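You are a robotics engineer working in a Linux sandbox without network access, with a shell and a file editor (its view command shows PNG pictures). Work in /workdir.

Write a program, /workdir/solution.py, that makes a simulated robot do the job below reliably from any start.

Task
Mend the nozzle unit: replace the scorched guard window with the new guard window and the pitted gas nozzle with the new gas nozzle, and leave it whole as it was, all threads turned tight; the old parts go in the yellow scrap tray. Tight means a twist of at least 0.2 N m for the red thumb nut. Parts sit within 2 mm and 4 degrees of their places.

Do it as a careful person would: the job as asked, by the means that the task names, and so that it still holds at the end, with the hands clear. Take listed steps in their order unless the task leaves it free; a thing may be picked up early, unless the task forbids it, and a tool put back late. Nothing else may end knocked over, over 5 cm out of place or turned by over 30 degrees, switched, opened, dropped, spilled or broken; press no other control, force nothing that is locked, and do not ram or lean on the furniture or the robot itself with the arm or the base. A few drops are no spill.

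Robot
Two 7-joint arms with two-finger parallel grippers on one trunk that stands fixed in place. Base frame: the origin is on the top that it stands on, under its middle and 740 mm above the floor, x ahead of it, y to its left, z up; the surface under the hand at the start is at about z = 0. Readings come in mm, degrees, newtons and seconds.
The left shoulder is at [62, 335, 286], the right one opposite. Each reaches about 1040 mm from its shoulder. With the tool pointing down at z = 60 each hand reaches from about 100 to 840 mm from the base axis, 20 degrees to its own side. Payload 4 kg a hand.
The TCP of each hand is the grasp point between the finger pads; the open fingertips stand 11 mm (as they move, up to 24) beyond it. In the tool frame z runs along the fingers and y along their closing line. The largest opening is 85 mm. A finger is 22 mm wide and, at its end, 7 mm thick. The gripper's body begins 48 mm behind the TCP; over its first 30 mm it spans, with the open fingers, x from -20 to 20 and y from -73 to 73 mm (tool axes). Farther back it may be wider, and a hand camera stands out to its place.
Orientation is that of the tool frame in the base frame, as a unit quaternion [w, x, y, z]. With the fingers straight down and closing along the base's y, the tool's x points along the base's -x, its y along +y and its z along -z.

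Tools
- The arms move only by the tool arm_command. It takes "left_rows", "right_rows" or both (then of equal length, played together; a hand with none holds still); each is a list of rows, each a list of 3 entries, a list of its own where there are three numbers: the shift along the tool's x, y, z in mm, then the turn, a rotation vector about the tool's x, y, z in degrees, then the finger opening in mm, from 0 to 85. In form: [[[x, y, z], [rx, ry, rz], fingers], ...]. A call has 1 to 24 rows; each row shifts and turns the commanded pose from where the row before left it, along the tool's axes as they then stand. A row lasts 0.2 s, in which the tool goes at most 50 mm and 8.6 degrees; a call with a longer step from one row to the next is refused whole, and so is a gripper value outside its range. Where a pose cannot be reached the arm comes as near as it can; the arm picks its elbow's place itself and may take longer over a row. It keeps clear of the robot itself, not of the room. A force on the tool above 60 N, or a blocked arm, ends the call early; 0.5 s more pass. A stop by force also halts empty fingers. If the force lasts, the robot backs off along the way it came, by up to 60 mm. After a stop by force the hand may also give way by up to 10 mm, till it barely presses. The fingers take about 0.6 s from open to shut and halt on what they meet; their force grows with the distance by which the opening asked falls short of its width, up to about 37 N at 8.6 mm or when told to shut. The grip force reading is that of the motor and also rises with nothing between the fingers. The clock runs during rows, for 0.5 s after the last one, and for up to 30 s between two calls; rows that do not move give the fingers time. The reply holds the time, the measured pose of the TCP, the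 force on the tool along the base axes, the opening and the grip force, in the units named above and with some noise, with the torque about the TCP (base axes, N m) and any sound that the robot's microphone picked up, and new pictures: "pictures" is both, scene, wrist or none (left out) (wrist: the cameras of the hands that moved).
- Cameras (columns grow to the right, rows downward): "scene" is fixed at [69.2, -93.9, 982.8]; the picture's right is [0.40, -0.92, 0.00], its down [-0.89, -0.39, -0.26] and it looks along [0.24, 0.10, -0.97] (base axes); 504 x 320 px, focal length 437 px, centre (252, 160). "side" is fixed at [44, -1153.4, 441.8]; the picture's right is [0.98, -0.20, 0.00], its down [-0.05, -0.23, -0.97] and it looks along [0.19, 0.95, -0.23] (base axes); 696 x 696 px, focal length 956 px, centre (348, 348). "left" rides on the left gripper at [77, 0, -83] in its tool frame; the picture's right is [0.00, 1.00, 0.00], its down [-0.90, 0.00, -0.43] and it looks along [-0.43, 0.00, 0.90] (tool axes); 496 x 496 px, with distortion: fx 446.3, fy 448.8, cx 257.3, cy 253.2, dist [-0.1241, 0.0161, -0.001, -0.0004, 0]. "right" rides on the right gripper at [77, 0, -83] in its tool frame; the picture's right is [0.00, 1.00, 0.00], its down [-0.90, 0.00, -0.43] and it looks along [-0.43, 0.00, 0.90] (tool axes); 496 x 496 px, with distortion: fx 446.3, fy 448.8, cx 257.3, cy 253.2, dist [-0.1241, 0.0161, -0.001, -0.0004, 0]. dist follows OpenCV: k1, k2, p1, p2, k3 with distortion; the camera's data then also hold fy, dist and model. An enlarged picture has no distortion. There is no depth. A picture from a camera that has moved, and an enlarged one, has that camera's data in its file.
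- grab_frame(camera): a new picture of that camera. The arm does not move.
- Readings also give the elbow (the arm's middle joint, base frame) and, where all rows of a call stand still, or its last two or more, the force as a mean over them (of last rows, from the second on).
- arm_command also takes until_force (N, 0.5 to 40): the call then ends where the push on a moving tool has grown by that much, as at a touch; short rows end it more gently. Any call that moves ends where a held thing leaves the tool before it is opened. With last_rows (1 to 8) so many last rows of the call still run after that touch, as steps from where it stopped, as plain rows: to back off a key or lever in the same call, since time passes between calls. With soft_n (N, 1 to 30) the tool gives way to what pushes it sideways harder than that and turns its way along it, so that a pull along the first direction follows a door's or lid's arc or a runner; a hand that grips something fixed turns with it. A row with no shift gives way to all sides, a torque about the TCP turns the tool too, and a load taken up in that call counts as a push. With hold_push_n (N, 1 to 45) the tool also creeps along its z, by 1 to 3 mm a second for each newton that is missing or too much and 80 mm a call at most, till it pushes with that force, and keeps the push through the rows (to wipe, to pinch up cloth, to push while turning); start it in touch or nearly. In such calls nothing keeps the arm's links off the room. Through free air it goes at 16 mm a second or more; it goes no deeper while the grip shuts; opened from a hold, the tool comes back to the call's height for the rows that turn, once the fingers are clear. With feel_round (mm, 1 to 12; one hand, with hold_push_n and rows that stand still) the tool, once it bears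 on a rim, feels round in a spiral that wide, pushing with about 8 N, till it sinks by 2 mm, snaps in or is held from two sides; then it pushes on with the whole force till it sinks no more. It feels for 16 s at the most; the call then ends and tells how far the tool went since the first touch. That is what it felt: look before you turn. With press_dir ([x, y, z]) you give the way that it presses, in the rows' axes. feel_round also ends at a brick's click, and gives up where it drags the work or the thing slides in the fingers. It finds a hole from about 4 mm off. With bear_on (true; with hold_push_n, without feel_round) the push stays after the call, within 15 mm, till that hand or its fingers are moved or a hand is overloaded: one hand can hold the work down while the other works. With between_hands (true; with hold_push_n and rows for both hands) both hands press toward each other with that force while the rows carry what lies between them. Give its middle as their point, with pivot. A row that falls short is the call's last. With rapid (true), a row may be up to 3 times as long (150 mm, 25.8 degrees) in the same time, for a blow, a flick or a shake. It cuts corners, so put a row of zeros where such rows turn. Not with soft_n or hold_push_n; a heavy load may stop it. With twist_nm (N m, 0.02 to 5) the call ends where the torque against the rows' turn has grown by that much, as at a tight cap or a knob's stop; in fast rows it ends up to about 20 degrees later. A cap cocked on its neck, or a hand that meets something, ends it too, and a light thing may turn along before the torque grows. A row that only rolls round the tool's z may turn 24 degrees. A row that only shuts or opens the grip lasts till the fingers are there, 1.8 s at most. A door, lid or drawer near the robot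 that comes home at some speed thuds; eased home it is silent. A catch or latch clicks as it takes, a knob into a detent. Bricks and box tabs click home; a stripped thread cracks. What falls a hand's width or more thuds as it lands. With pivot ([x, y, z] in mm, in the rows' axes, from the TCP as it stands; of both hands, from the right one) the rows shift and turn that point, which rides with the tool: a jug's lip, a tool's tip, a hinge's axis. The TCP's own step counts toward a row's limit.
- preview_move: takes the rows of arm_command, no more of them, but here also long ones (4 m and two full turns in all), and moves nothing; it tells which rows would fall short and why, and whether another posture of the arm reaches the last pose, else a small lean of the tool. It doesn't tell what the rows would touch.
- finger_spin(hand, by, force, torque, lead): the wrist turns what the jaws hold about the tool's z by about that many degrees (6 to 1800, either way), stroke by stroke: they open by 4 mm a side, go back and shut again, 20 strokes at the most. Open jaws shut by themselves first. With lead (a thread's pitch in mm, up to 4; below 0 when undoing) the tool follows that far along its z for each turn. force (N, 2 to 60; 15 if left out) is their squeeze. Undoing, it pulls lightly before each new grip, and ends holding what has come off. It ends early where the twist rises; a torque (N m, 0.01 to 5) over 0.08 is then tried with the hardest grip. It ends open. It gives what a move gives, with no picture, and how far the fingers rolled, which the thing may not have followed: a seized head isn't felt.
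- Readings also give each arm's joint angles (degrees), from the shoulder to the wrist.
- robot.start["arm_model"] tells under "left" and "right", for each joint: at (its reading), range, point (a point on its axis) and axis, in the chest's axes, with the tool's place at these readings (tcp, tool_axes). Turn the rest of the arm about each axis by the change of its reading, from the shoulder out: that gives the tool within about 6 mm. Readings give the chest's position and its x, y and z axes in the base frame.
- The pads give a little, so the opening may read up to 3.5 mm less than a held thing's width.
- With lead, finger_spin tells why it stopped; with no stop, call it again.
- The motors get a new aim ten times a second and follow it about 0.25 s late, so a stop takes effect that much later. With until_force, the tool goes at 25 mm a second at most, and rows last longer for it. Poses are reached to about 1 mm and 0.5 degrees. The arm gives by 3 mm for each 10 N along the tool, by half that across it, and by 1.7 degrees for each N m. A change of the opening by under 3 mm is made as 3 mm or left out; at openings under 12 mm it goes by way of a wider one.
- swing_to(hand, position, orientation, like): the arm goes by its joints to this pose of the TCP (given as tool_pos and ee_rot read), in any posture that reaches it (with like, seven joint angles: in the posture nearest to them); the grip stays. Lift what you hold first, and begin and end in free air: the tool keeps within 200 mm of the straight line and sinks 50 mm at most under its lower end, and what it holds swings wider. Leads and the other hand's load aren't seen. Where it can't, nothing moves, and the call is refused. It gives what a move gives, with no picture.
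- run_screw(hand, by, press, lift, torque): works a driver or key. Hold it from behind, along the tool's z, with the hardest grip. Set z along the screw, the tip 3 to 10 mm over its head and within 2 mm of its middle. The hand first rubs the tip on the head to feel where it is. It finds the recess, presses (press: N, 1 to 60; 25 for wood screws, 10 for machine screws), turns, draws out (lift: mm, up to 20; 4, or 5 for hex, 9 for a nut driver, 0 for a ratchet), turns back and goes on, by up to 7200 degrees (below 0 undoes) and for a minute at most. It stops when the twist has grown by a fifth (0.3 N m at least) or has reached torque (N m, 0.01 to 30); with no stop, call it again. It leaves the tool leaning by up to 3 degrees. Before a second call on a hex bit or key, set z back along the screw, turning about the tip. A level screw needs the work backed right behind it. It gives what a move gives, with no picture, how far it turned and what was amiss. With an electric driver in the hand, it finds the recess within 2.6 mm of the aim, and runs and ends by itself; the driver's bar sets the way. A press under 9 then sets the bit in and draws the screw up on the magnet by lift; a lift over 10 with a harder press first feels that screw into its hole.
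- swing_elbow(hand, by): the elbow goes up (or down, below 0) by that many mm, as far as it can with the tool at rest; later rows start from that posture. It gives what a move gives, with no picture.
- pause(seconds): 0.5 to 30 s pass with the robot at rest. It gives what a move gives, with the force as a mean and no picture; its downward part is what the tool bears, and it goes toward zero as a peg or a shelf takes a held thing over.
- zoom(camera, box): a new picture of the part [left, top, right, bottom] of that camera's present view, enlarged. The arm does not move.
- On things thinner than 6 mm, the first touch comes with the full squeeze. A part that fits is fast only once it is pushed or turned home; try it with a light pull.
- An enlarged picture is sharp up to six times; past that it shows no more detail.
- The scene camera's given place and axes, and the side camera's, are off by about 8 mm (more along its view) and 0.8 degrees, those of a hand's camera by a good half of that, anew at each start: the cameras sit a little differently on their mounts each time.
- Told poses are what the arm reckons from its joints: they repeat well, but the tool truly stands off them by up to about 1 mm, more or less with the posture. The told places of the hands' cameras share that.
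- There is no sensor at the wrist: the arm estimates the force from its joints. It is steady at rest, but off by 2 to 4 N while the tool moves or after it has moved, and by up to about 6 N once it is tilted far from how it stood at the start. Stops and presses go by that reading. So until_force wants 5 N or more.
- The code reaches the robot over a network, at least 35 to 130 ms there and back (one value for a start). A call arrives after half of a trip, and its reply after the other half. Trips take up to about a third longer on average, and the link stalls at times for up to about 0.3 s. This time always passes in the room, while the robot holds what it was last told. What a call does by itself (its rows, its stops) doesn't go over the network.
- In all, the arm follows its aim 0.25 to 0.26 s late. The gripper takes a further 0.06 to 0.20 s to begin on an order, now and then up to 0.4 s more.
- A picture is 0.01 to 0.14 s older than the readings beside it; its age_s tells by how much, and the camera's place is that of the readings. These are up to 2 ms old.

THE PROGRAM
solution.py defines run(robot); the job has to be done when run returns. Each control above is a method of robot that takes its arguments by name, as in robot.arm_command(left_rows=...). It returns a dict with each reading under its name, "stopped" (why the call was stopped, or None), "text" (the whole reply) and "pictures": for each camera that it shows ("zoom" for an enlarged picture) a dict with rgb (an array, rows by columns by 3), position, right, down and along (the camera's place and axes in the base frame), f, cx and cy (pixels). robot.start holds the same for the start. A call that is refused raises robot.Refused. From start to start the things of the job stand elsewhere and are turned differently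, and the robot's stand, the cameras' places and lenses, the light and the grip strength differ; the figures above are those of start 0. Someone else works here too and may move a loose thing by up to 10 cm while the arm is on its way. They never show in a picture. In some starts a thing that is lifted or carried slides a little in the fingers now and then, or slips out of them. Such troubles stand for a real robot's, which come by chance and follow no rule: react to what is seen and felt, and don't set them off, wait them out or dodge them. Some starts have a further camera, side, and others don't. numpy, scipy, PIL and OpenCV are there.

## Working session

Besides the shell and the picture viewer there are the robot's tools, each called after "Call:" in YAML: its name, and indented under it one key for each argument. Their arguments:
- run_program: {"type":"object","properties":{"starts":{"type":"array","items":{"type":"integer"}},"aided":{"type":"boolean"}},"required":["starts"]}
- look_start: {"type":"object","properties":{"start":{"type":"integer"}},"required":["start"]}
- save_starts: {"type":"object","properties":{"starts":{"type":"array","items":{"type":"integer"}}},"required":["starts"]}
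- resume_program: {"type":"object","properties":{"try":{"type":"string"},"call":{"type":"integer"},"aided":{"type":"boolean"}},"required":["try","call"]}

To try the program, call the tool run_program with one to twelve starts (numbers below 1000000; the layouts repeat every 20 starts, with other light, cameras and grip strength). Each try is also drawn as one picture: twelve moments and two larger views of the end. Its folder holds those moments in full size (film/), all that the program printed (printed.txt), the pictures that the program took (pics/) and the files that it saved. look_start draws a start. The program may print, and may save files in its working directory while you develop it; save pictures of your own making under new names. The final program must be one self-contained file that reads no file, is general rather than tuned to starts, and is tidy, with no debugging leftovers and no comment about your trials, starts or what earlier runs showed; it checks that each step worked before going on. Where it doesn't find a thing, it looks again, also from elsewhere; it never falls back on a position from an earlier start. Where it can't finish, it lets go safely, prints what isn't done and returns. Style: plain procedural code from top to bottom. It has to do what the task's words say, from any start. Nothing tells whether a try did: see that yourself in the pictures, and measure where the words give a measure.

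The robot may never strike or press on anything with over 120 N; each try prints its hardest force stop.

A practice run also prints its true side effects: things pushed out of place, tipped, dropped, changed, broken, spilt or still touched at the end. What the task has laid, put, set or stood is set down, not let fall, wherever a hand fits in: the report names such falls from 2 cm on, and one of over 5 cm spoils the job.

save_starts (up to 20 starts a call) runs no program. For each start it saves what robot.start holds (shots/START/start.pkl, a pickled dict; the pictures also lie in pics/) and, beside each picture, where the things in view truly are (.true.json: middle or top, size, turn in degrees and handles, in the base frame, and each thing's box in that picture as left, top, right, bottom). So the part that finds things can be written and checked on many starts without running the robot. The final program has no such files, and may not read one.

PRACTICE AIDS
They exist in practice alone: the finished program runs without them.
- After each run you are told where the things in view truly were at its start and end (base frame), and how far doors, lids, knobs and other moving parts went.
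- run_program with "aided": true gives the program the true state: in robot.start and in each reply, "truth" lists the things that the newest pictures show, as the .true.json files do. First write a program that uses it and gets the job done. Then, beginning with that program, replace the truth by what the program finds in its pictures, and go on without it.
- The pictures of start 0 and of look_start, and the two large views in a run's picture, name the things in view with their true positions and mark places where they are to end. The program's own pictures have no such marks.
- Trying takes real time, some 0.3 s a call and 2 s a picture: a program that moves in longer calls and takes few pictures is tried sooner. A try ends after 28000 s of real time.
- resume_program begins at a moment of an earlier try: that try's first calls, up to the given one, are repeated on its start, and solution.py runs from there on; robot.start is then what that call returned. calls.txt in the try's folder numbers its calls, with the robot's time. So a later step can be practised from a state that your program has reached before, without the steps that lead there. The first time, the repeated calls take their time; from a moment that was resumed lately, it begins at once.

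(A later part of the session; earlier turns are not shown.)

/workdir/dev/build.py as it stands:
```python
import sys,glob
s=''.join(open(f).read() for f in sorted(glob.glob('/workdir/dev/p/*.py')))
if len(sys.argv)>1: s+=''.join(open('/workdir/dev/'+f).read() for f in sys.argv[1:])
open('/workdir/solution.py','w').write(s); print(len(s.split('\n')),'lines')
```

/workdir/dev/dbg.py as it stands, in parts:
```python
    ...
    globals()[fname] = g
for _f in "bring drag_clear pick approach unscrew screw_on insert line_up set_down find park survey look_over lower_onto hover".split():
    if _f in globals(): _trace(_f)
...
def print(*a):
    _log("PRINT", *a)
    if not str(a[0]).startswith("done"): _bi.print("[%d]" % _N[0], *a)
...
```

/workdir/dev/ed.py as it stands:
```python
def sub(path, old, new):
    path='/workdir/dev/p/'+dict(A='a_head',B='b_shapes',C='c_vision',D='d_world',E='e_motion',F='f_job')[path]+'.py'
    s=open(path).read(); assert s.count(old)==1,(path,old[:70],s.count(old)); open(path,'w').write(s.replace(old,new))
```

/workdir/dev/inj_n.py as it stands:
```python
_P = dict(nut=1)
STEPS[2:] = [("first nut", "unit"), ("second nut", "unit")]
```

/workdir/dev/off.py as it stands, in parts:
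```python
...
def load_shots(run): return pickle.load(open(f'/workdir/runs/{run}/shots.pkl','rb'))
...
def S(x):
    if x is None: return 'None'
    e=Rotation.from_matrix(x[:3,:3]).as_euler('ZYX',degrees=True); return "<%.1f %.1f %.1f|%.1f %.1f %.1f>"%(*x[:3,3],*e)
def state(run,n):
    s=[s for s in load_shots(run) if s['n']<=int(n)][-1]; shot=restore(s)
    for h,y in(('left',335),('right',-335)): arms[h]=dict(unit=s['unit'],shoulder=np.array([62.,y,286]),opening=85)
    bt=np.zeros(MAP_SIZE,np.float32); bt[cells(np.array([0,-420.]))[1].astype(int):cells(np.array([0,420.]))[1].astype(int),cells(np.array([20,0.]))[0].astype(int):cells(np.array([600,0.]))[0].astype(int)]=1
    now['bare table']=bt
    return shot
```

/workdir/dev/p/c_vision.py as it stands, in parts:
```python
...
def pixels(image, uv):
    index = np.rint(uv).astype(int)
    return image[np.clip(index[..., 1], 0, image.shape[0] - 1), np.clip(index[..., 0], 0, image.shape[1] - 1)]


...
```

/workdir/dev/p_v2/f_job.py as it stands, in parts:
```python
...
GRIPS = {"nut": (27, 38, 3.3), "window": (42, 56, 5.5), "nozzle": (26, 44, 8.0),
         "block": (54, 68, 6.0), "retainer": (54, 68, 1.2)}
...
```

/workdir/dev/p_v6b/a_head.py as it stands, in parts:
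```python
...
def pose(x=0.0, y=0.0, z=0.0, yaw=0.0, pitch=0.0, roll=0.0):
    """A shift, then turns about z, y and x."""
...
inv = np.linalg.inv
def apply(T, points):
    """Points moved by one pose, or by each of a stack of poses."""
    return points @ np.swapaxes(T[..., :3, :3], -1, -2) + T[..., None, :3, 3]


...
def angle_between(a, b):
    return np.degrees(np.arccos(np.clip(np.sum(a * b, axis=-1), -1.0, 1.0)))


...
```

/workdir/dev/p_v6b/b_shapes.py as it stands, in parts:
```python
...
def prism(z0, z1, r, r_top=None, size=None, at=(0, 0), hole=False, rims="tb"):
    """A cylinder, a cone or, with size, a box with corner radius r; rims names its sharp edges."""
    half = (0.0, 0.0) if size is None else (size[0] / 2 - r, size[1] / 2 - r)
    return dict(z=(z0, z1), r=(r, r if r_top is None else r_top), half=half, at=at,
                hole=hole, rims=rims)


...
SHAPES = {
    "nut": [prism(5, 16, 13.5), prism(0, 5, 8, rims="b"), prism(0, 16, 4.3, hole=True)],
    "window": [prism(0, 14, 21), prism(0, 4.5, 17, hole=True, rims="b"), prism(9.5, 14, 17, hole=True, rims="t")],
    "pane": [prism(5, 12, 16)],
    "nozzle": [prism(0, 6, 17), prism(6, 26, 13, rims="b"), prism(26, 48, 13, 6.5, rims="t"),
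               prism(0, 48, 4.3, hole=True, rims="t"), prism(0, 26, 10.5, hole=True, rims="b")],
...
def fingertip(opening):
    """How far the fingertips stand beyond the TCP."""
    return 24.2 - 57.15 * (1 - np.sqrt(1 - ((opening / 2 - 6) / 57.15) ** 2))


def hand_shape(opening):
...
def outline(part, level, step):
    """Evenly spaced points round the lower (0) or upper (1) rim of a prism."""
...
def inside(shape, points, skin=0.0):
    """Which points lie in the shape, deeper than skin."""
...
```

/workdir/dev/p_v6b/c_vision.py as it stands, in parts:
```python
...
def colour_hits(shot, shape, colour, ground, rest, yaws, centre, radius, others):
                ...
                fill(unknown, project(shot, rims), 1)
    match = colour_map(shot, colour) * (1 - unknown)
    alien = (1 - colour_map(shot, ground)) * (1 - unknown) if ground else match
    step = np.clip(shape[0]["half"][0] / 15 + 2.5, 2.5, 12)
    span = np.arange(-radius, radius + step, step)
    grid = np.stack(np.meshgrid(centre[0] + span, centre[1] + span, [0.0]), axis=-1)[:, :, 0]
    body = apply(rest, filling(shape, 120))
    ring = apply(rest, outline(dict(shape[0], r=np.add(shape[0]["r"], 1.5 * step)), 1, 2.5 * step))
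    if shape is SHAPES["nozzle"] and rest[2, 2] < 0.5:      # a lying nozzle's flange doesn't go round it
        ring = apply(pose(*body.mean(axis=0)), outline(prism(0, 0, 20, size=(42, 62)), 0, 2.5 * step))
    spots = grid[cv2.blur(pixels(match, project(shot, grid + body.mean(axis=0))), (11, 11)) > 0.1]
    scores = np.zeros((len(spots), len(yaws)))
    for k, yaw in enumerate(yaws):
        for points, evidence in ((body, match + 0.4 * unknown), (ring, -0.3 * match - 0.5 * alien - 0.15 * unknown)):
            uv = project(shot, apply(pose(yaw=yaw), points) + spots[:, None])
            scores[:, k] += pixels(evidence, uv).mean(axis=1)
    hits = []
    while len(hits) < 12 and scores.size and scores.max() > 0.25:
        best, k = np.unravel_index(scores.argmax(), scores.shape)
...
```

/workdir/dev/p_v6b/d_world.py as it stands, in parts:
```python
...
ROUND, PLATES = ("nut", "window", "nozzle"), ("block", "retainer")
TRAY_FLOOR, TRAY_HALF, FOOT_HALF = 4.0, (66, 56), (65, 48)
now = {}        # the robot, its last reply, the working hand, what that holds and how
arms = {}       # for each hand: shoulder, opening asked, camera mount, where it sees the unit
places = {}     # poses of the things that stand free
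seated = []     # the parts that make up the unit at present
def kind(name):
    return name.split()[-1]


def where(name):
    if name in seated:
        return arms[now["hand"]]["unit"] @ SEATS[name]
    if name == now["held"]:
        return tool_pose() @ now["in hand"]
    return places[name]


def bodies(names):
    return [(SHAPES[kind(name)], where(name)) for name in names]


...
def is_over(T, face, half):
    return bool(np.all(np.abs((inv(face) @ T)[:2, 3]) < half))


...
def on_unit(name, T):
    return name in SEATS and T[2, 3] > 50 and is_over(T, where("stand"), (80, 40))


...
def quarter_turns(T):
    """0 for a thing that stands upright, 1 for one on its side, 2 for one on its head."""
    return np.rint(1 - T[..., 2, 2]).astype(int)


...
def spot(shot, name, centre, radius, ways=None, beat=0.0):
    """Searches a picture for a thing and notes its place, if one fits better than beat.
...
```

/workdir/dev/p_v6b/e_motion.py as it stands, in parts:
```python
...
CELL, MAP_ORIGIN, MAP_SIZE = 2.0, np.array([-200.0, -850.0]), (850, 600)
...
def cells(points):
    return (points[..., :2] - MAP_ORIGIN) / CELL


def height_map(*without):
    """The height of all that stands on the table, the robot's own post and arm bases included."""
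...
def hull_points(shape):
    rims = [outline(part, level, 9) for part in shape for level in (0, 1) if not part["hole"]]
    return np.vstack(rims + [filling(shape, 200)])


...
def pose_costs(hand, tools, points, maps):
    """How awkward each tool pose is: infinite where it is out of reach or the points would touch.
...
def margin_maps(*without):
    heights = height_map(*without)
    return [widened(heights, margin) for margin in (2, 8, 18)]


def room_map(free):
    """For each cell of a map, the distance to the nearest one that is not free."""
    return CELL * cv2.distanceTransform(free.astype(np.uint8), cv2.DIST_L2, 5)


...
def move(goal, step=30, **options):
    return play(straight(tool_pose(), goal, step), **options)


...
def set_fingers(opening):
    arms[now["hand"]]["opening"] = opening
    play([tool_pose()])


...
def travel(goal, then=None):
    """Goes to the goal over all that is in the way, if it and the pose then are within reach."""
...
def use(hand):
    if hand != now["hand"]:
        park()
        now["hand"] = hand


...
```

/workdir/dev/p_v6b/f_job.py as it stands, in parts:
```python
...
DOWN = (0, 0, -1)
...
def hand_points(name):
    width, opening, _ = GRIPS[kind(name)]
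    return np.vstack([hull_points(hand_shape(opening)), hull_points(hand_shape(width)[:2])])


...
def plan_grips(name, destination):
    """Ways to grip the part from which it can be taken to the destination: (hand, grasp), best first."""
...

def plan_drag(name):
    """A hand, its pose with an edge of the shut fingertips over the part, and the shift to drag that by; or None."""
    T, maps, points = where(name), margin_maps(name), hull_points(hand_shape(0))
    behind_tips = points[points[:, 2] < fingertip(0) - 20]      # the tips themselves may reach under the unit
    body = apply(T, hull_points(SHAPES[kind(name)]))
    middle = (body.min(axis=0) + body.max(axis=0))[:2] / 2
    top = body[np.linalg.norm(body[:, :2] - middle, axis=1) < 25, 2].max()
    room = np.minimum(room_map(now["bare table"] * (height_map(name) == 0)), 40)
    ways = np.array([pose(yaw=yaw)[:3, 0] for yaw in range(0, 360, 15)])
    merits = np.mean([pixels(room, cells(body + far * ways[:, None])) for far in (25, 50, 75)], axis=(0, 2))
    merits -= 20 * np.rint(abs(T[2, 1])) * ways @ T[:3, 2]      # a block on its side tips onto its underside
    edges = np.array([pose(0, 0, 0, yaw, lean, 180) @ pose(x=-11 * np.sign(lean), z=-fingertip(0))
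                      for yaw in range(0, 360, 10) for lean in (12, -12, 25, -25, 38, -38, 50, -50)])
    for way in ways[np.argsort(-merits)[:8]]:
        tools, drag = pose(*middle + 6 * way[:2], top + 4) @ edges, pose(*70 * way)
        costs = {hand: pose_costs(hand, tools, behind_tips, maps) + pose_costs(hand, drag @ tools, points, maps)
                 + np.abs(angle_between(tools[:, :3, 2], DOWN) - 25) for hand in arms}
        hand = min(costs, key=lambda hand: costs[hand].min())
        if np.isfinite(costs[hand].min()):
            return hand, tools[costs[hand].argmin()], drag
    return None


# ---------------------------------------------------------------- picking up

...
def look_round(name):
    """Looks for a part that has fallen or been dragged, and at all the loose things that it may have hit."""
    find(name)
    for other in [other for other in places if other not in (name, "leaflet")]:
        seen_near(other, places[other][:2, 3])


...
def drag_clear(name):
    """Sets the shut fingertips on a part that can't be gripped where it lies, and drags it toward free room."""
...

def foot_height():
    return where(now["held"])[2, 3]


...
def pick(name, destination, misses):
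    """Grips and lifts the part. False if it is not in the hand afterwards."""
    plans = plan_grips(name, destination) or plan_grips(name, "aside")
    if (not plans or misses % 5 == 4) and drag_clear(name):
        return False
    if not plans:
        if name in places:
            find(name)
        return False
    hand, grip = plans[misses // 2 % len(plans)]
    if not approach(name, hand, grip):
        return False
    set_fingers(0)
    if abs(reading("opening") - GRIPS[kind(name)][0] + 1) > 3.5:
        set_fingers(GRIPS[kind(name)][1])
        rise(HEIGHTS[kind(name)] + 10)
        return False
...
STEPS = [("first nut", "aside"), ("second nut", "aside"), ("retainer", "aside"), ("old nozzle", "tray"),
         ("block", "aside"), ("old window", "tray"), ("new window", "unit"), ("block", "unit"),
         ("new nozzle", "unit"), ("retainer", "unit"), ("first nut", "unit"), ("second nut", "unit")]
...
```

```bash
cd /workdir; cp dev/p_v6b/*.py dev/p/; python3 - <<'E'
exec(open('/workdir/dev/ed.py').read())
sub('C','''      # a lying nozzle's flange doesn't go round it
        ring = apply(pose(*body.mean(axis=0)), outline(prism(0, 0, 20, size=(42, 62)), 0, 2.5 * step))
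''','''      # lying, it reaches far out of the ring round its flange
        ring = body.mean(axis=0) + outline(prism(0, 0, 20, size=(42, 62)), 0, 2.5 * step)
''')
E
cat > dev/mkres.py <<'E'
# writes dev/res.py: a harness that restores the program's state at call N of a logged run (development only)
exec(open('/workdir/dev/off.py').read())
run,n,first,slip=sys.argv[1],int(sys.argv[2]),int(sys.argv[3]),sys.argv[4]
SH=load_shots(run); A={}
for s in SH:
    if s['n']<=n: A[s['hand']]=dict(unit=s['unit'].tolist(),mount=(inv(s['tool'])@s['T']).tolist())
s=[s for s in SH if s['n']>n][0]
open('/workdir/dev/res.py','w').write(f'''

def survey():
    for h,a in {A!r}.items(): arms[h].update(unit=np.array(a["unit"]),mount=np.array(a["mount"]))
    places.update({{k:np.array(v) for k,v in { {k:v.tolist() for k,v in s['places'].items()}!r}.items()}}); seated.extend({s['seated']!r}); now["hand"]={s['hand']!r}
    for h in arms: arms[h]["opening"]=round(now["reply"][h+"_opening"])
    bt=np.zeros(MAP_SIZE,np.float32); bt[215:635,115:400]=1; now["bare table"]=bt
    look_round({slip!r})
STEPS[:{first}]=[]
''')
E
python3 dev/mkres.py 029_start301 581 8 "new nozzle"; python3 dev/build.py dbg.py res.py; sed -n 579,583p runs/029_start301/calls.txt
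```

```text
1603 lines
579 1087.5 s arm_command
580 1088.6 s arm_command
581 1089.8 s arm_command
582 1089.9 s preview_move
583 1091.5 s arm_command
```

Call:
resume_program:
  try: "029_start301"
  call: 581
  aided: true

```text
start 301: the program ran to its end; ended at 1834 s after 373 calls; force stops 0; side effects: none; picture: runs/030_start301/film.png
truly, at the start (base frame, mm): new guard window middle [420.0, 125.0, 7.0], turned -139.0 degrees; cross jet block middle [335.0, 30.0, 79.0], turned -90.0 degrees; new gas nozzle middle [306.0, 146.0, 24.0], turned 169.0 degrees; nozzle retainer middle [335.0, 30.0, 95.0], turned -90.0 degrees; red thumb nut middle [335.0, 82.0, 106.0], turned -90.0 degrees; red thumb nut middle [335.0, -22.0, 106.0], turned -90.0 degrees; pitted gas nozzle middle [335.0, 30.0, 110.0], turned -90.0 degrees; yellow scrap tray top [372.0, -204.0, 4.0], turned -110.0 degrees; yellow scrap tray middle [372.0, -204.0, 15.0], turned -110.0 degrees; nozzle unit leaflet middle [597.0, -28.0, 133.0], turned -91.0 degrees
truly, at the end (base frame, mm): new guard window middle [335.0, 31.0, 69.0], turned -53.0 degrees; cross jet block middle [335.0, 30.0, 79.0], turned -90.0 degrees; new gas nozzle middle [309.0, 82.0, 21.0], turned 177.0 degrees; nozzle retainer middle [210.0, -95.0, 3.0], turned -30.0 degrees; red thumb nut middle [176.0, 137.0, 8.0], turned 43.0 degrees; red thumb nut middle [211.0, 30.0, 8.0], turned 34.0 degrees; scorched guard window middle [383.0, -176.0, 11.0], turned -28.0 degrees; pitted gas nozzle middle [363.0, -229.0, 17.0], turned -83.0 degrees; yellow scrap tray top [372.0, -204.0, 4.0], turned -110.0 degrees
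[21] the new nozzle can't be gripped where it lies and is dragged clear
[54] the new nozzle can't be gripped where it lies and is dragged clear
[82] the new nozzle can't be gripped where it lies and is dragged clear
[112] the new nozzle can't be gripped where it lies and is dragged clear
[144] the new nozzle can't be gripped where it lies and is dragged clear
[172] the new nozzle can't be gripped where it lies and is dragged clear
[200] the new nozzle can't be gripped where it lies and is dragged clear
[228] the new nozzle can't be gripped where it lies and is dragged clear
[256] the new nozzle can't be gripped where it lies and is dragged clear
[284] the new nozzle can't be gripped where it lies and is dragged clear
[312] the new nozzle can't be gripped where it lies and is dragged clear
[340] the new nozzle can't be gripped where it lies and is dragged clear
[368] stopped: the new nozzle could not be put where it belongs
[368] not done: new nozzle to unit, retainer to unit, first nut to unit, second nut to unit
t=1834 calls=373 cpu=259
```

```bash
cd /workdir; grep -E "spot shot new nozzle|hold_push|until_force" runs/030_start301/log.txt | sed -E 's/ +/ /g; s/arm_comma //; s/\x27//g; s/j7.*STOP.*row ([0-9]+).*/TOUCH\1/; s/j7.*//; s/cpu.*//' | cut -c1-150 | head -24
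```

```text
 3 1092.2 spot shot new nozzle -> True <336.6 77.4 19.3|90.1 -0.0 -86.0>ERR [ 1.6 -14.7 -1. ] yaw 0.0 tilt 75 
 30 1153.8 * R 16 {until_force: 7} <319.5 110.7 78.3|170.0 49.7 179.9> o 0.0 F [2.9 2.1 1. ] Tz -0.23 TOUCH11
 31 1157.9 * R 18 {hold_push_n: 10} <398.1 164.9 43.6|170.0 49.7 -179.9> o 0.0 F [1.3 0.3 1.9] Tz -0.06 
 36 1163.4 spot shot new nozzle -> True <314.0 115.6 16.8|-2.2 -0.0 80.0>ERR [ 2.1 -0.1 -1. ] yaw 0.0 tilt 75 
 58 1209.5 * R 16 {until_force: 7} <302.9 109.6 67.0|170.1 50.0 179.9> o 0.0 F [1.6 3.9 2.2] Tz -0.50 TOUCH16
 59 1213.7 * R 18 {hold_push_n: 10} <351.8 170.3 26.1|170.1 50.0 -179.8> o 0.0 F [1.1 0.1 2.3] Tz -0.05 
 64 1219.0 spot shot new nozzle -> True <314.3 114.0 15.4|-3.5 -0.0 76.0>ERR [ 1.9 -1.3 -0.8] yaw 0.0 tilt 75 
 88 1269.7 * L 16 {until_force: 7} <316.2 120.5 66.5|80.1 50.0 -179.9> o 0.0 F [ 1. 2.9 -1.3] Tz 0.02 TOUCH15
 89 1273.8 * L 18 {hold_push_n: 10} <309.1 146.4 28.5|80.3 50.0 -179.9> o 0.0 F [ 0.5 0.4 -3.1] Tz -0.11 
 94 1279.3 spot shot new nozzle -> True <311.0 103.7 19.8|-2.6 0.0 87.2>ERR [ 0.9 -2.2 0. ] yaw 0.0 tilt 89 
120 1335.6 * R 16 {until_force: 7} <299.6 107.3 74.8|169.5 50.0 179.6> o 0.0 F [1.5 2.1 2.5] Tz -0.33 TOUCH14
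121 1339.7 * R 18 {hold_push_n: 10} <349.6 168.6 31.0|169.7 50.0 179.9> o 0.0 F [1.1 0.1 2.2] Tz -0.06 
126 1345.1 spot shot new nozzle -> True <311.2 105.5 19.2|-4.5 -0.0 85.9>ERR [ 0.4 -0.4 -0.1] yaw 0.0 tilt 89 
148 1388.6 * R 16 {until_force: 7} <299.3 107.3 72.4|169.5 50.1 179.0> o 0.0 F [2.6 3.6 1.7] Tz -0.43 TOUCH14
149 1392.8 * R 18 {hold_push_n: 10} <349.6 167.9 27.4|170.3 49.7 -180.0> o 0.0 F [0.5 0.6 2.1] Tz -0.14 
154 1398.4 spot shot new nozzle -> True <311.8 105.3 19.3|-5.2 -0.0 86.1>ERR [ 0.6 -0.6 -0.1] yaw 0.0 tilt 89 
176 1445.5 * R 16 {until_force: 7} <300.8 108.2 71.9|169.8 50.1 179.5> o 0.0 F [2.4 1.9 1.8] Tz -0.24 TOUCH14
177 1449.6 * R 18 {hold_push_n: 10} <352.9 168.1 28.0|170.5 49.7 -179.5> o 0.0 F [0.3 0.9 2.3] Tz -0.16 
182 1455.2 spot shot new nozzle -> True <311.4 105.0 19.2|-4.6 -0.0 85.9>ERR [ 0.5 -0.9 -0.1] yaw 0.0 tilt 89 
204 1501.9 * R 16 {until_force: 7} <300.3 107.9 73.1|169.8 50.0 179.8> o 0.0 F [2.2 1.5 2.5] Tz -0.02 TOUCH14
205 1506.1 * R 18 {hold_push_n: 10} <344.9 169.8 35.6|169.8 50.0 179.8> o 0.0 F [1.1 0.5 2. ] Tz -0.20 
210 1511.4 spot shot new nozzle -> True <311.5 105.3 19.1|-4.7 -0.0 85.6>ERR [ 0.5 -0.5 -0. ] yaw 0.0 tilt 89 
232 1556.9 * R 16 {until_force: 7} <299.7 106.3 71.5|-180.0 50.1 179.8> o 0.0 F [1.9 2.1 1.2] Tz -0.21 TOUCH14
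233 1561.1 * R 18 {hold_push_n: 10} <348.9 176.0 30.5|-180.0 50.1 179.8> o 0.0 F [ 1.2 -0.2 3.6] Tz -0.15 
```

```bash
cd /workdir; python3 - <<'E'
exec(open('/workdir/dev/ed.py').read())
s=open('/workdir/dev/p/f_job.py').read()
a=s.index('def plan_drag(name):'); b=s.index('# ---------------------------------------------------------------- picking up')
new='''def ways_out(name):
    """Points on the part, their middle, and level directions from there, those toward the most free room first."""
    T = where(name)
    body = apply(T, hull_points(SHAPES[kind(name)]))
    room = np.minimum(room_map(now["bare table"] * (height_map(name) == 0)), 40)
    ways = np.array([pose(yaw=yaw)[:3, 0] for yaw in range(0, 360, 15)])
    merits = np.mean([pixels(room, cells(body + far * ways[:, None])) for far in (25, 50, 75)], axis=(0, 2))
    merits -= 20 * np.rint(abs(T[2, 1])) * ways @ T[:3, 2]      # a block on its side tips onto its underside
    return body, (body.min(axis=0) + body.max(axis=0)) / 2, ways[np.argsort(-merits)]


def plan_pull(name):
    """A hand, its leaning pose round a small part under the unit's top, and the shift to pull that out by; or None."""
    T, maps, points = where(name), margin_maps(name, *seated), hand_points(name)
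    if kind(name) not in ROUND or not is_over(T, where("stand"), np.add(FOOT_HALF, 30)):
        return None
    width, (body, middle, ways) = GRIPS[kind(name)][0], ways_out(name)
    for way, lean in product(ways, (40, 50, 58)):
        tips = middle + way * (((body - middle) @ way).max() - width / 2 - 7)
        tool = pose(*tips[:2], 18, np.degrees(np.arctan2(way[1], way[0])), lean, 180) @ pose(z=-fingertip(width))
        tools = np.array([pose(*far * way) @ tool for far in (0, 15, 30, 70)])
        blocked = any(inside(shape, apply(inv(U) @ tools, points), skin=-2).any() for shape, U in bodies(seated))
        if not blocked and (quarter_turns(T) != 1 or abs(way @ T[:3, 2]) > 0.9):
            for hand in arms:
                if np.isfinite(pose_costs(hand, tools, points, maps)).all():
                    return hand, tool, pose(*70 * way)
    return None


def plan_drag(name):
    """A hand, its pose with an edge of the shut fingertips over the part, and the shift to drag that by; or None."""
    maps, points, (body, middle, ways) = margin_maps(name), hull_points(hand_shape(0)), ways_out(name)
    behind_tips = points[points[:, 2] < fingertip(0) - 20]      # the tips themselves may reach under the unit
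    top = body[np.linalg.norm((body - middle)[:, :2], axis=1) < 25, 2].max()
    edges = np.array([pose(0, 0, 0, yaw, lean, 180) @ pose(x=-11 * np.sign(lean), z=-fingertip(0))
                      for yaw in range(0, 360, 10) for lean in (12, -12, 25, -25, 38, -38, 50, -50)])
    for way in ways[:8]:
        tools, drag = pose(*(middle + 6 * way)[:2], top + 4) @ edges, pose(*70 * way)
        costs = {hand: pose_costs(hand, tools, behind_tips, maps) + pose_costs(hand, drag @ tools, points, maps)
                 + np.abs(angle_between(tools[:, :3, 2], DOWN) - 25) for hand in arms}
        hand = min(costs, key=lambda hand: costs[hand].min())
        if np.isfinite(costs[hand].min()):
            return hand, tools[costs[hand].argmin()], drag
    return None


'''
open('/workdir/dev/p/f_job.py','w').write(s[:a]+new+s[b:])
sub('F','''def foot_height():''','''def pull_clear(name):
    """Pinches a part that lies under the unit's top from the side and pulls it out."""
    plan = None if on_unit(name, where(name)) else plan_pull(name)
    if plan is None:
        return False
    print(f"the {name} lies under the unit's top and is pulled out")
    hand, tool, drag = plan
    use(hand)
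    set_fingers(GRIPS[kind(name)][1])
    if travel(pose(z=30) @ drag @ tool, then=tool):
        if move(drag @ tool, 5, until_force=7):
            move(tool, 5, until_force=7)
            set_fingers(0)
            move(pose(z=1) @ drag @ tool, 5, until_force=25)
            set_fingers(GRIPS[kind(name)][1])
        move(pose(z=60) @ drag @ tool, 10, until_force=25)
    look_round(name)
    return True


def foot_height():''')
sub('F','''    if (not plans or misses % 5 == 4) and drag_clear(name):
''','''    if (not plans or misses % 5 == 4) and (misses % 3 < 2 and pull_clear(name) or drag_clear(name)):
''')
E
sed -i 's/"bring drag_clear pick/"bring drag_clear pull_clear pick/' dev/dbg.py
cat > dev/t30.py <<'E'
# coverage of grip / pull / drag plans for parts lying round the unit's column
exec(open('/workdir/dev/off.py').read())
import collections
rng=np.random.default_rng(0)
for run,n in (('029_start301',675),):
    for name,rest in (('new nozzle',pose(0,20,23.85,roll=101.3)),('first nut',pose(z=6))):
        R=collections.Counter(); t0=time.time()
        for k in range(60):
            shot=state(run,n); U=where('stand')
            while True:
                T=U@pose(rng.uniform(-72,72),rng.uniform(-45,45),0,rng.uniform(0,360))@rest
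                if not inside(SHAPES['stand'][1:],apply(inv(U)@T,hull_points(SHAPES[kind(name)]))).any(): break
            places[name]=T
            R['grip' if plan_grips(name,'aside') else ('pull' if plan_pull(name) else '')+('drag' if plan_drag(name) else '')]+=1
        print(name,dict(R),time.time()-t0)
shot=state('029_start301',675); spot(shot,'new nozzle',(320,90),260); p=plan_pull('new nozzle'); print(p and (p[0],S(p[1]),S(p[2])))
E
timeout 570 python3 dev/t30.py
```

```text
new nozzle {'drag': 34, 'pulldrag': 17, 'grip': 4, '': 4, 'pull': 1} 71.46626949310303
first nut {'': 10, 'grip': 10, 'drag': 32, 'pulldrag': 8} 47.997305393218994
('left', '<319.3 112.8 36.2|75.0 40.0 180.0>', '<18.1 67.6 -0.0|0.0 0.0 0.0>')
```

```bash
cd /workdir; python3 dev/build.py dbg.py res.py
```

```text
1646 lines
```

Call:
resume_program:
  try: "029_start301"
  call: 581
  aided: true

```text
start 301: the program ran to its end; ended at 1691 s after 298 calls; force stops 0; side effects: none; picture: runs/031_start301/film.png
truly, at the start (base frame, mm): new guard window middle [420.0, 125.0, 7.0], turned -139.0 degrees; cross jet block middle [335.0, 30.0, 79.0], turned -90.0 degrees; new gas nozzle middle [306.0, 146.0, 24.0], turned 169.0 degrees; nozzle retainer middle [335.0, 30.0, 95.0], turned -90.0 degrees; red thumb nut middle [335.0, 82.0, 106.0], turned -90.0 degrees; red thumb nut middle [335.0, -22.0, 106.0], turned -90.0 degrees; pitted gas nozzle middle [335.0, 30.0, 110.0], turned -90.0 degrees; yellow scrap tray top [372.0, -204.0, 4.0], turned -110.0 degrees; yellow scrap tray middle [372.0, -204.0, 15.0], turned -110.0 degrees; nozzle unit leaflet middle [597.0, -28.0, 133.0], turned -91.0 degrees
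truly, at the end (base frame, mm): cross jet block middle [335.0, 30.0, 79.0], turned -90.0 degrees; new gas nozzle middle [335.0, 30.0, 110.0], turned -179.0 degrees; nozzle retainer middle [335.0, 30.0, 95.0], turned -90.0 degrees; red thumb nut middle [335.0, 82.0, 106.0], turned -1.0 degrees; red thumb nut middle [335.0, -22.0, 106.0], turned 52.0 degrees; scorched guard window middle [383.0, -176.0, 11.0], turned -28.0 degrees; pitted gas nozzle middle [363.0, -229.0, 17.0], turned -83.0 degrees; yellow scrap tray top [372.0, -204.0, 4.0], turned -110.0 degrees
[21] the new nozzle lies under the unit's top and is pulled out
[56] the new nozzle lies under the unit's top and is pulled out
t=1692 calls=298 cpu=85
```

```bash
cd /workdir; awk '$1>=21 && $1<=70' runs/031_start301/log.txt | grep -E "spot shot new nozzle|until_force| o [0-3][0-9]?\.[0-9] " | sed -E 's/ +/ /g; s/arm_comma //; s/\x27//g; s/j7.*STOP.*row ([0-9]+).*/TOUCH\1/; s/j7.*//; s/cpu.*//' | cut -c1-140 | head -24
cat > dev/t31.py <<'E'
exec(open('/workdir/dev/off.py').read())
name='first nut'; shot=state('029_start301',675); U=where('stand'); places.pop('new nozzle')
maps,points=margin_maps(name,*seated),hand_points(name)
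for x,y in ((45,0),(55,0),(65,0),(40,22),(52,15),(30,33)):
    T=places[name]=U@pose(x,y,6); body,middle,ways=ways_out(name); ok={}
    for way,lean in product(ways,(40,50,58)):
        tips = middle + way * (((body - middle) @ way).max() - 27 / 2 - 7)
        tool = pose(*tips[:2], 18, np.degrees(np.arctan2(way[1], way[0])), lean, 180) @ pose(z=-fingertip(27))
        tools = np.array([pose(*far * way) @ tool for far in (0, 15, 30, 70)])
        blocked = any(inside(shape, apply(inv(V) @ tools, points), skin=-2).any() for shape, V in bodies(seated))
        if not blocked: ok[round(np.degrees(np.arctan2(way[1], way[0]))),lean]=''.join(h[0] for h in arms if np.isfinite(pose_costs(h,tools,points,maps)).all())
    print(x,y,T[:2,3].round(),' '.join(f'{a}/{l}{v}' for (a,l),v in sorted(ok.items())),'| drag',plan_drag(name) is not None)
E
python3 dev/t31.py
```

```text
 30 1151.8 * R 6 {until_force: 7} <226.5 101.1 36.2|164.8 39.9 179.5> o 44.5 F [ 1.1 -0.3 1.6] Tz -0.11 
 31 1155.1 * R 14 {until_force: 7} <293.2 81.5 35.9|165.3 40.1 -179.7> o 44.5 F [-0.2 0.8 1.3] Tz -0.09 
 32 1156.8 * R 1 <292.8 81.4 35.9|164.6 40.0 -179.8> o 0.0 F [0.4 0.7 1.4] Tz -0.16 
 33 1160.1 * R 14 {until_force: 25} <226.2 100.2 37.7|165.1 40.1 -179.9> o 0.0 F [3.2 0.2 1. ] Tz -0.07 
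 35 1164.1 * R 6 {until_force: 25} <225.7 100.4 95.9|165.1 40.0 179.9> o 44.5 F [ 2.2 0.3 -0.1] Tz -0.29 
 38 1167.2 spot shot new nozzle -> True <341.0 79.0 19.4|19.5 0.0 -86.1>ERR [0. 0.5 2. ] yaw 0.0 tilt 85 
 62 1218.5 * L 7 {until_force: 7} <338.3 191.0 36.5|90.3 39.8 179.8> o 44.5 F [ 1.2 -0.1 0.1] Tz -0.10 
 63 1221.9 * L 14 {until_force: 7} <338.2 121.0 36.1|89.8 40.1 -180.0> o 44.5 F [ 1.2 2.5 -2.5] Tz -0.26 
 64 1223.0 * L 1 <338.4 121.4 36.4|89.9 40.2 -179.9> o 31.2 F [ 1.1 2.4 -2.4] Tz -0.26 
 65 1226.6 * L 15 {until_force: 25} <338.5 191.4 38.1|89.7 40.1 180.0> o 31.2 F [ 1.2 -1.1 -2.9] Tz -0.26 
 67 1230.7 * L 6 {until_force: 25} <337.3 192.3 95.9|90.0 39.9 -179.7> o 44.0 F [ 0. 2.8 -2.3] Tz -0.01 
 70 1234.1 spot shot new nozzle -> True <339.3 195.4 17.8|10.2 0.0 101.3>ERR [ 1.5 -0.8 0.1] yaw 0.0 tilt 102 
45 0 [336.  74.]  | drag False
55 0 [336.  84.] 75/58 90/58 105/58 | drag True
65 0 [336.  94.] 45/58 60/50 60/58 75/50 75/58 90/40l 90/50 90/58 105/50 105/58 120/50 120/58 135/58 | drag True
40 22 [314.  69.]  | drag True
52 15 [321.  81.] 90/58 105/58 120/50 120/58 135/40 135/50 135/58 | drag True
30 33 [303.  59.]  | drag True
```

```bash
cd /workdir; python3 - <<'E'
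exec(open('/workdir/dev/ed.py').read())
sub('F','''    """Grips and lifts the part. False if it is not in the hand afterwards."""
    plans = plan_grips(name, destination) or plan_grips(name, "aside")
    if (not plans or misses % 5 == 4) and (misses % 3 < 2 and pull_clear(name) or drag_clear(name)):
        return False
''','''    """Grips and lifts the part. False if it is not in the hand afterwards.

    As the misses grow, other grips are tried, and other ways of getting the part into the open."""
    plans = plan_grips(name, destination) or plan_grips(name, "aside")
    if not plans or misses % 5 == 4:
        if (misses % 3 < 2 and pull_clear(name)) or drag_clear(name):
            return False
''')
sub('F','''lies under the unit's top and is pulled out")''','''lies too close to the unit and is pulled out")''')
sub('F','''"""Pinches a part that lies under the unit's top from the side and pulls it out."""''','''"""Pinches a part that lies at the unit's foot from the side, and pulls it out."""''')
sub('F','''its leaning pose round a small part under the unit's top, and the shift''','''its leaning pose round a small part at the unit's foot, and the shift''')
E
awk 'length>120 {print FILENAME": "FNR": "length}' dev/p/*.py; python3 dev/build.py dbg.py inj.py inj_n.py
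```

```text
1670 lines
```

Call:
run_program:
  starts: [301,302,303,305,307,309,314,316]
  aided: true

```text
start 301: the program ran to its end; ended at 801 s after 419 calls; force stops 0; side effects: none; picture: runs/032_start301/film.png
truly, at the start (base frame, mm): new guard window middle [420.0, 125.0, 7.0], turned -139.0 degrees; cross jet block middle [335.0, 30.0, 79.0], turned -90.0 degrees; new gas nozzle middle [306.0, 146.0, 24.0], turned 169.0 degrees; nozzle retainer middle [335.0, 30.0, 95.0], turned -90.0 degrees; red thumb nut middle [335.0, 82.0, 106.0], turned -90.0 degrees; red thumb nut middle [335.0, -22.0, 106.0], turned -90.0 degrees; pitted gas nozzle middle [335.0, 30.0, 110.0], turned -90.0 degrees; yellow scrap tray top [372.0, -204.0, 4.0], turned -110.0 degrees; yellow scrap tray middle [372.0, -204.0, 15.0], turned -110.0 degrees; nozzle unit leaflet middle [597.0, -28.0, 133.0], turned -91.0 degrees
truly, at the end (base frame, mm): new guard window middle [420.0, 125.0, 7.0], turned -139.0 degrees; cross jet block middle [335.0, 30.0, 79.0], turned -90.0 degrees; new gas nozzle middle [306.0, 146.0, 24.0], turned 169.0 degrees; nozzle retainer middle [335.0, 30.0, 95.0], turned -90.0 degrees; red thumb nut middle [335.0, 82.0, 106.0], turned 71.0 degrees; red thumb nut middle [335.0, -22.0, 106.0], turned -12.0 degrees; pitted gas nozzle middle [335.0, 30.0, 110.0], turned -90.0 degrees; yellow scrap tray top [372.0, -204.0, 4.0], turned -110.0 degrees
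[76] the first nut slipped out of the fingers
[156] the second nut slipped out of the fingers
[226] the first nut slipped out of the fingers
[342] the second nut slipped out of the fingers
[413] stopped: end of test
[413] not done: the last look into the tray
t=801 calls=419 cpu=106

start 302: the program ran to its end; ended at 688 s after 364 calls; force stops 0; side effects: retainer nut on the floor; picture: runs/032_start302/film.png
truly, at the start (base frame, mm): new guard window middle [153.0, 266.0, 7.0], turned -1.0 degrees; cross jet block middle [235.0, -70.0, 79.0], turned -90.0 degrees; new gas nozzle middle [302.0, 103.0, 24.0], turned -161.0 degrees; nozzle retainer middle [235.0, -70.0, 95.0], turned -90.0 degrees; red thumb nut middle [235.0, -18.0, 106.0], turned -90.0 degrees; red thumb nut middle [235.0, -122.0, 106.0], turned -90.0 degrees; pitted gas nozzle middle [235.0, -70.0, 110.0], turned -90.0 degrees; yellow scrap tray top [258.0, -288.0, 4.0], turned -101.0 degrees; nozzle unit leaflet middle [481.0, -92.0, 133.0], turned -93.0 degrees; yellow scrap tray middle [258.0, -288.0, 15.0], turned -101.0 degrees
truly, at the end (base frame, mm): new guard window middle [153.0, 266.0, 7.0], turned -1.0 degrees; cross jet block middle [235.0, -70.0, 79.0], turned -90.0 degrees; new gas nozzle middle [302.0, 103.0, 24.0], turned -161.0 degrees; nozzle retainer middle [235.0, -70.0, 95.0], turned -90.0 degrees; red thumb nut middle [996.0, 1522.0, -726.0], turned 45.0 degrees; red thumb nut middle [134.0, -145.0, 8.0], turned 30.0 degrees; pitted gas nozzle middle [235.0, -70.0, 110.0], turned -90.0 degrees; yellow scrap tray top [258.0, -288.0, 4.0], turned -101.0 degrees
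[79] the first nut slipped out of the fingers
[93] the first nut can't be gripped where it lies and is dragged clear
[118] the first nut can't be gripped where it lies and is dragged clear
[138] the first nut can't be gripped where it lies and is dragged clear
[158] the first nut can't be gripped where it lies and is dragged clear
[178] the first nut can't be gripped where it lies and is dragged clear
[295] the second nut slipped out of the fingers
[360] stopped: the second nut is nowhere to be seen
[360] not done: second nut to aside, first nut to unit, second nut to unit
t=688 calls=364 cpu=96

start 303: the program ran to its end; ended at 822 s after 388 calls; force stops 0; side effects: none; picture: runs/032_start303/film.png
truly, at the start (base frame, mm): new guard window middle [586.0, 18.0, 7.0], turned -5.0 degrees; cross jet block middle [470.0, -15.0, 79.0], turned 0.0 degrees; new gas nozzle middle [514.0, 63.0, 24.0], turned 122.0 degrees; nozzle retainer middle [470.0, -15.0, 95.0], turned 0.0 degrees; red thumb nut middle [418.0, -15.0, 106.0], turned 0.0 degrees; red thumb nut middle [522.0, -15.0, 106.0], turned 0.0 degrees; pitted gas nozzle middle [470.0, -15.0, 110.0], turned 0.0 degrees; yellow scrap tray top [736.0, -84.0, 4.0], turned -15.0 degrees; nozzle unit leaflet middle [527.0, 208.0, 133.0], turned 2.0 degrees
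truly, at the end (base frame, mm): new guard window middle [586.0, 18.0, 7.0], turned -5.0 degrees; cross jet block middle [470.0, -15.0, 79.0], turned 0.0 degrees; new gas nozzle middle [514.0, 63.0, 24.0], turned 122.0 degrees; nozzle retainer middle [470.0, -15.0, 95.0], turned 0.0 degrees; red thumb nut middle [418.0, -15.0, 106.0], turned -127.0 degrees; red thumb nut middle [522.0, -15.0, 106.0], turned 38.0 degrees; pitted gas nozzle middle [470.0, -15.0, 110.0], turned 0.0 degrees; yellow scrap tray top [736.0, -84.0, 4.0], turned -15.0 degrees; bracket leaflet middle [470.0, 591.0, 133.0], turned 180.0 degrees
[83] the first nut slipped out of the fingers
[179] the second nut slipped out of the fingers
[226] the first nut slipped out of the fingers
[310] the second nut slipped out of the fingers
[382] stopped: end of test
[382] not done: the last look into the tray
t=822 calls=388 cpu=85

start 305: the program ran to its end; ended at 785 s after 422 calls; force stops 0; side effects: none; picture: runs/032_start305/film.png
truly, at the start (base frame, mm): new guard window middle [335.0, 150.0, 7.0], turned 33.0 degrees; cross jet block middle [285.0, 30.0, 79.0], turned -90.0 degrees; new gas nozzle middle [291.0, 226.0, 24.0], turned -91.0 degrees; nozzle retainer middle [285.0, 30.0, 95.0], turned -90.0 degrees; red thumb nut middle [285.0, 82.0, 106.0], turned -90.0 degrees; red thumb nut middle [285.0, -22.0, 106.0], turned -90.0 degrees; scorched guard window middle [285.0, 30.0, 69.0], turned -90.0 degrees; pitted gas nozzle middle [285.0, 30.0, 110.0], turned -90.0 degrees; yellow scrap tray top [157.0, -138.0, 4.0], turned -96.0 degrees; nozzle unit leaflet middle [541.0, 145.0, 133.0], turned -92.0 degrees; yellow scrap tray middle [157.0, -138.0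, 15.0], turned -96.0 degrees
truly, at the end (base frame, mm): new guard window middle [335.0, 150.0, 7.0], turned 33.0 degrees; cross jet block middle [285.0, 30.0, 79.0], turned -90.0 degrees; new gas nozzle middle [291.0, 226.0, 24.0], turned -91.0 degrees; nozzle retainer middle [285.0, 30.0, 95.0], turned -90.0 degrees; red thumb nut middle [285.0, 82.0, 106.0], turned -120.0 degrees; red thumb nut middle [285.0, -22.0, 106.0], turned -87.0 degrees; pitted gas nozzle middle [285.0, 30.0, 110.0], turned -90.0 degrees; yellow scrap tray top [157.0, -138.0, 4.0], turned -96.0 degrees
[78] the first nut slipped out of the fingers
[158] the second nut slipped out of the fingers
[208] the first nut slipped out of the fingers
[306] the second nut slipped out of the fingers
[416] stopped: end of test
[416] not done: the last look into the tray
t=785 calls=422 cpu=83

start 307: the program ran to its end; ended at 853 s after 473 calls; force stops 0; side effects: none; picture: runs/032_start307/film.png
truly, at the start (base frame, mm): new guard window middle [191.0, -124.0, 7.0], turned 13.0 degrees; cross jet block middle [185.0, 30.0, 79.0], turned -90.0 degrees; new gas nozzle middle [177.0, 260.0, 24.0], turned -86.0 degrees; nozzle retainer middle [185.0, 30.0, 95.0], turned -90.0 degrees; red thumb nut middle [185.0, 82.0, 106.0], turned -90.0 degrees; red thumb nut middle [185.0, -22.0, 106.0], turned -90.0 degrees; pitted gas nozzle middle [185.0, 30.0, 110.0], turned -90.0 degrees; yellow scrap tray top [252.0, -277.0, 4.0], turned -57.0 degrees; nozzle unit leaflet middle [396.0, 117.0, 133.0], turned -75.0 degrees; yellow scrap tray middle [252.0, -277.0, 15.0], turned -57.0 degrees
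truly, at the end (base frame, mm): new guard window middle [191.0, -124.0, 7.0], turned 13.0 degrees; cross jet block middle [185.0, 30.0, 79.0], turned -90.0 degrees; new gas nozzle middle [177.0, 260.0, 24.0], turned -86.0 degrees; nozzle retainer middle [185.0, 30.0, 95.0], turned -90.0 degrees; red thumb nut middle [109.0, 157.0, 8.0], turned -45.0 degrees; red thumb nut middle [185.0, -22.0, 106.0], turned 107.0 degrees; pitted gas nozzle middle [185.0, 30.0, 110.0], turned -90.0 degrees; yellow scrap tray top [252.0, -277.0, 4.0], turned -57.0 degrees
[78] the first nut slipped out of the fingers
[157] the second nut slipped out of the fingers
[225] the first nut slipped out of the fingers
[371] the second nut slipped out of the fingers
[401] the second nut can't be gripped where it lies and is dragged clear
[456] stopped: the second nut could not be put where it belongs
[456] not done: second nut to unit
t=853 calls=473 cpu=128

start 309: the program ran to its end; ended at 1022 s after 497 calls; force stops 0; side effects: none; picture: runs/032_start309/film.png
truly, at the start (base frame, mm): new guard window middle [386.0, 108.0, 7.0], turned 110.0 degrees; cross jet block middle [285.0, 130.0, 79.0], turned -90.0 degrees; new gas nozzle middle [207.0, 133.0, 24.0], turned 128.0 degrees; nozzle retainer middle [285.0, 130.0, 95.0], turned -90.0 degrees; red thumb nut middle [285.0, 182.0, 106.0], turned -90.0 degrees; red thumb nut middle [285.0, 78.0, 106.0], turned -90.0 degrees; pitted gas nozzle middle [285.0, 130.0, 110.0], turned -90.0 degrees; yellow scrap tray top [219.0, -173.0, 4.0], turned -89.0 degrees; nozzle unit leaflet middle [550.0, 196.0, 133.0], turned -91.0 degrees; yellow scrap tray middle [219.0, -173.0, 15.0], turned -89.0 degrees
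truly, at the end (base frame, mm): new guard window middle [386.0, 108.0, 7.0], turned 110.0 degrees; cross jet block middle [285.0, 130.0, 79.0], turned -90.0 degrees; new gas nozzle middle [207.0, 133.0, 24.0], turned 128.0 degrees; nozzle retainer middle [285.0, 130.0, 95.0], turned -90.0 degrees; red thumb nut middle [285.0, 182.0, 106.0], turned -73.0 degrees; red thumb nut middle [285.0, 78.0, 106.0], turned -142.0 degrees; pitted gas nozzle middle [285.0, 130.0, 110.0], turned -90.0 degrees; yellow scrap tray top [219.0, -173.0, 4.0], turned -89.0 degrees
[76] the first nut slipped out of the fingers
[155] the second nut slipped out of the fingers
[217] the first nut slipped out of the fingers
[305] the second nut slipped out of the fingers
[361] the second nut slipped out of the fingers
[491] stopped: end of test
[491] not done: the last look into the tray
t=1022 calls=497 cpu=126

start 314: the program ran to its end; ended at 286 s after 143 calls; force stops 0; side effects: retainer nut on the floor; picture: runs/032_start314/film.png
truly, at the start (base frame, mm): new guard window middle [263.0, 293.0, 7.0], turned -178.0 degrees; cross jet block middle [285.0, -20.0, 79.0], turned -90.0 degrees; new gas nozzle middle [161.0, -17.0, 24.0], turned -37.0 degrees; nozzle retainer middle [285.0, -20.0, 95.0], turned -90.0 degrees; red thumb nut middle [285.0, 32.0, 106.0], turned -90.0 degrees; red thumb nut middle [285.0, -72.0, 106.0], turned -90.0 degrees; pitted gas nozzle middle [285.0, -20.0, 110.0], turned -90.0 degrees; yellow scrap tray top [421.0, -304.0, 4.0], turned -127.0 degrees; nozzle unit leaflet middle [489.0, 86.0, 133.0], turned -72.0 degrees; yellow scrap tray middle [421.0, -304.0, 15.0], turned -127.0 degrees
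truly, at the end (base frame, mm): new guard window middle [263.0, 293.0, 7.0], turned -178.0 degrees; cross jet block middle [285.0, -20.0, 79.0], turned -90.0 degrees; new gas nozzle middle [161.0, -17.0, 24.0], turned -37.0 degrees; nozzle retainer middle [285.0, -20.0, 95.0], turned -90.0 degrees; red thumb nut middle [285.0, 32.0, 106.0], turned -90.0 degrees; red thumb nut middle [-579.0, 2166.0, -726.0], turned 58.0 degrees; pitted gas nozzle middle [285.0, -20.0, 110.0], turned -90.0 degrees; yellow scrap tray top [421.0, -304.0, 4.0], turned -127.0 degrees
[78] the first nut slipped out of the fingers
[139] stopped: the first nut is nowhere to be seen
[139] not done: first nut to aside, second nut to aside, first nut to unit, second nut to unit
t=286 calls=143 cpu=31

start 316: the program ran to its end; ended at 814 s after 472 calls; force stops 0; side effects: none; picture: runs/032_start316/film.png
truly, at the start (base frame, mm): new guard window middle [120.0, -1.0, 7.0], turned -2.0 degrees; cross jet block middle [235.0, -120.0, 79.0], turned -90.0 degrees; new gas nozzle middle [130.0, 112.0, 24.0], turned 63.0 degrees; nozzle retainer middle [235.0, -120.0, 95.0], turned -90.0 degrees; red thumb nut middle [235.0, -68.0, 106.0], turned -90.0 degrees; red thumb nut middle [235.0, -172.0, 106.0], turned -90.0 degrees; pitted gas nozzle middle [235.0, -120.0, 110.0], turned -90.0 degrees; yellow scrap tray top [215.0, -416.0, 4.0], turned -76.0 degrees; nozzle unit leaflet middle [430.0, -103.0, 133.0], turned -86.0 degrees; yellow scrap tray middle [215.0, -416.0, 15.0], turned -76.0 degrees
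truly, at the end (base frame, mm): new guard window middle [120.0, -1.0, 7.0], turned -2.0 degrees; cross jet block middle [235.0, -120.0, 79.0], turned -90.0 degrees; new gas nozzle middle [130.0, 112.0, 24.0], turned 63.0 degrees; nozzle retainer middle [235.0, -120.0, 95.0], turned -90.0 degrees; red thumb nut middle [235.0, -68.0, 106.0], turned -169.0 degrees; red thumb nut middle [36.0, -174.0, 14.0], turned 80.0 degrees; pitted gas nozzle middle [235.0, -120.0, 110.0], turned -90.0 degrees; yellow scrap tray top [215.0, -416.0, 4.0], turned -76.0 degrees
[80] the first nut slipped out of the fingers
[159] the second nut slipped out of the fingers
[209] the first nut slipped out of the fingers
[371] the second nut slipped out of the fingers
[457] stopped: the second nut could not be put where it belongs
[457] not done: second nut to unit
t=814 calls=472 cpu=105
```

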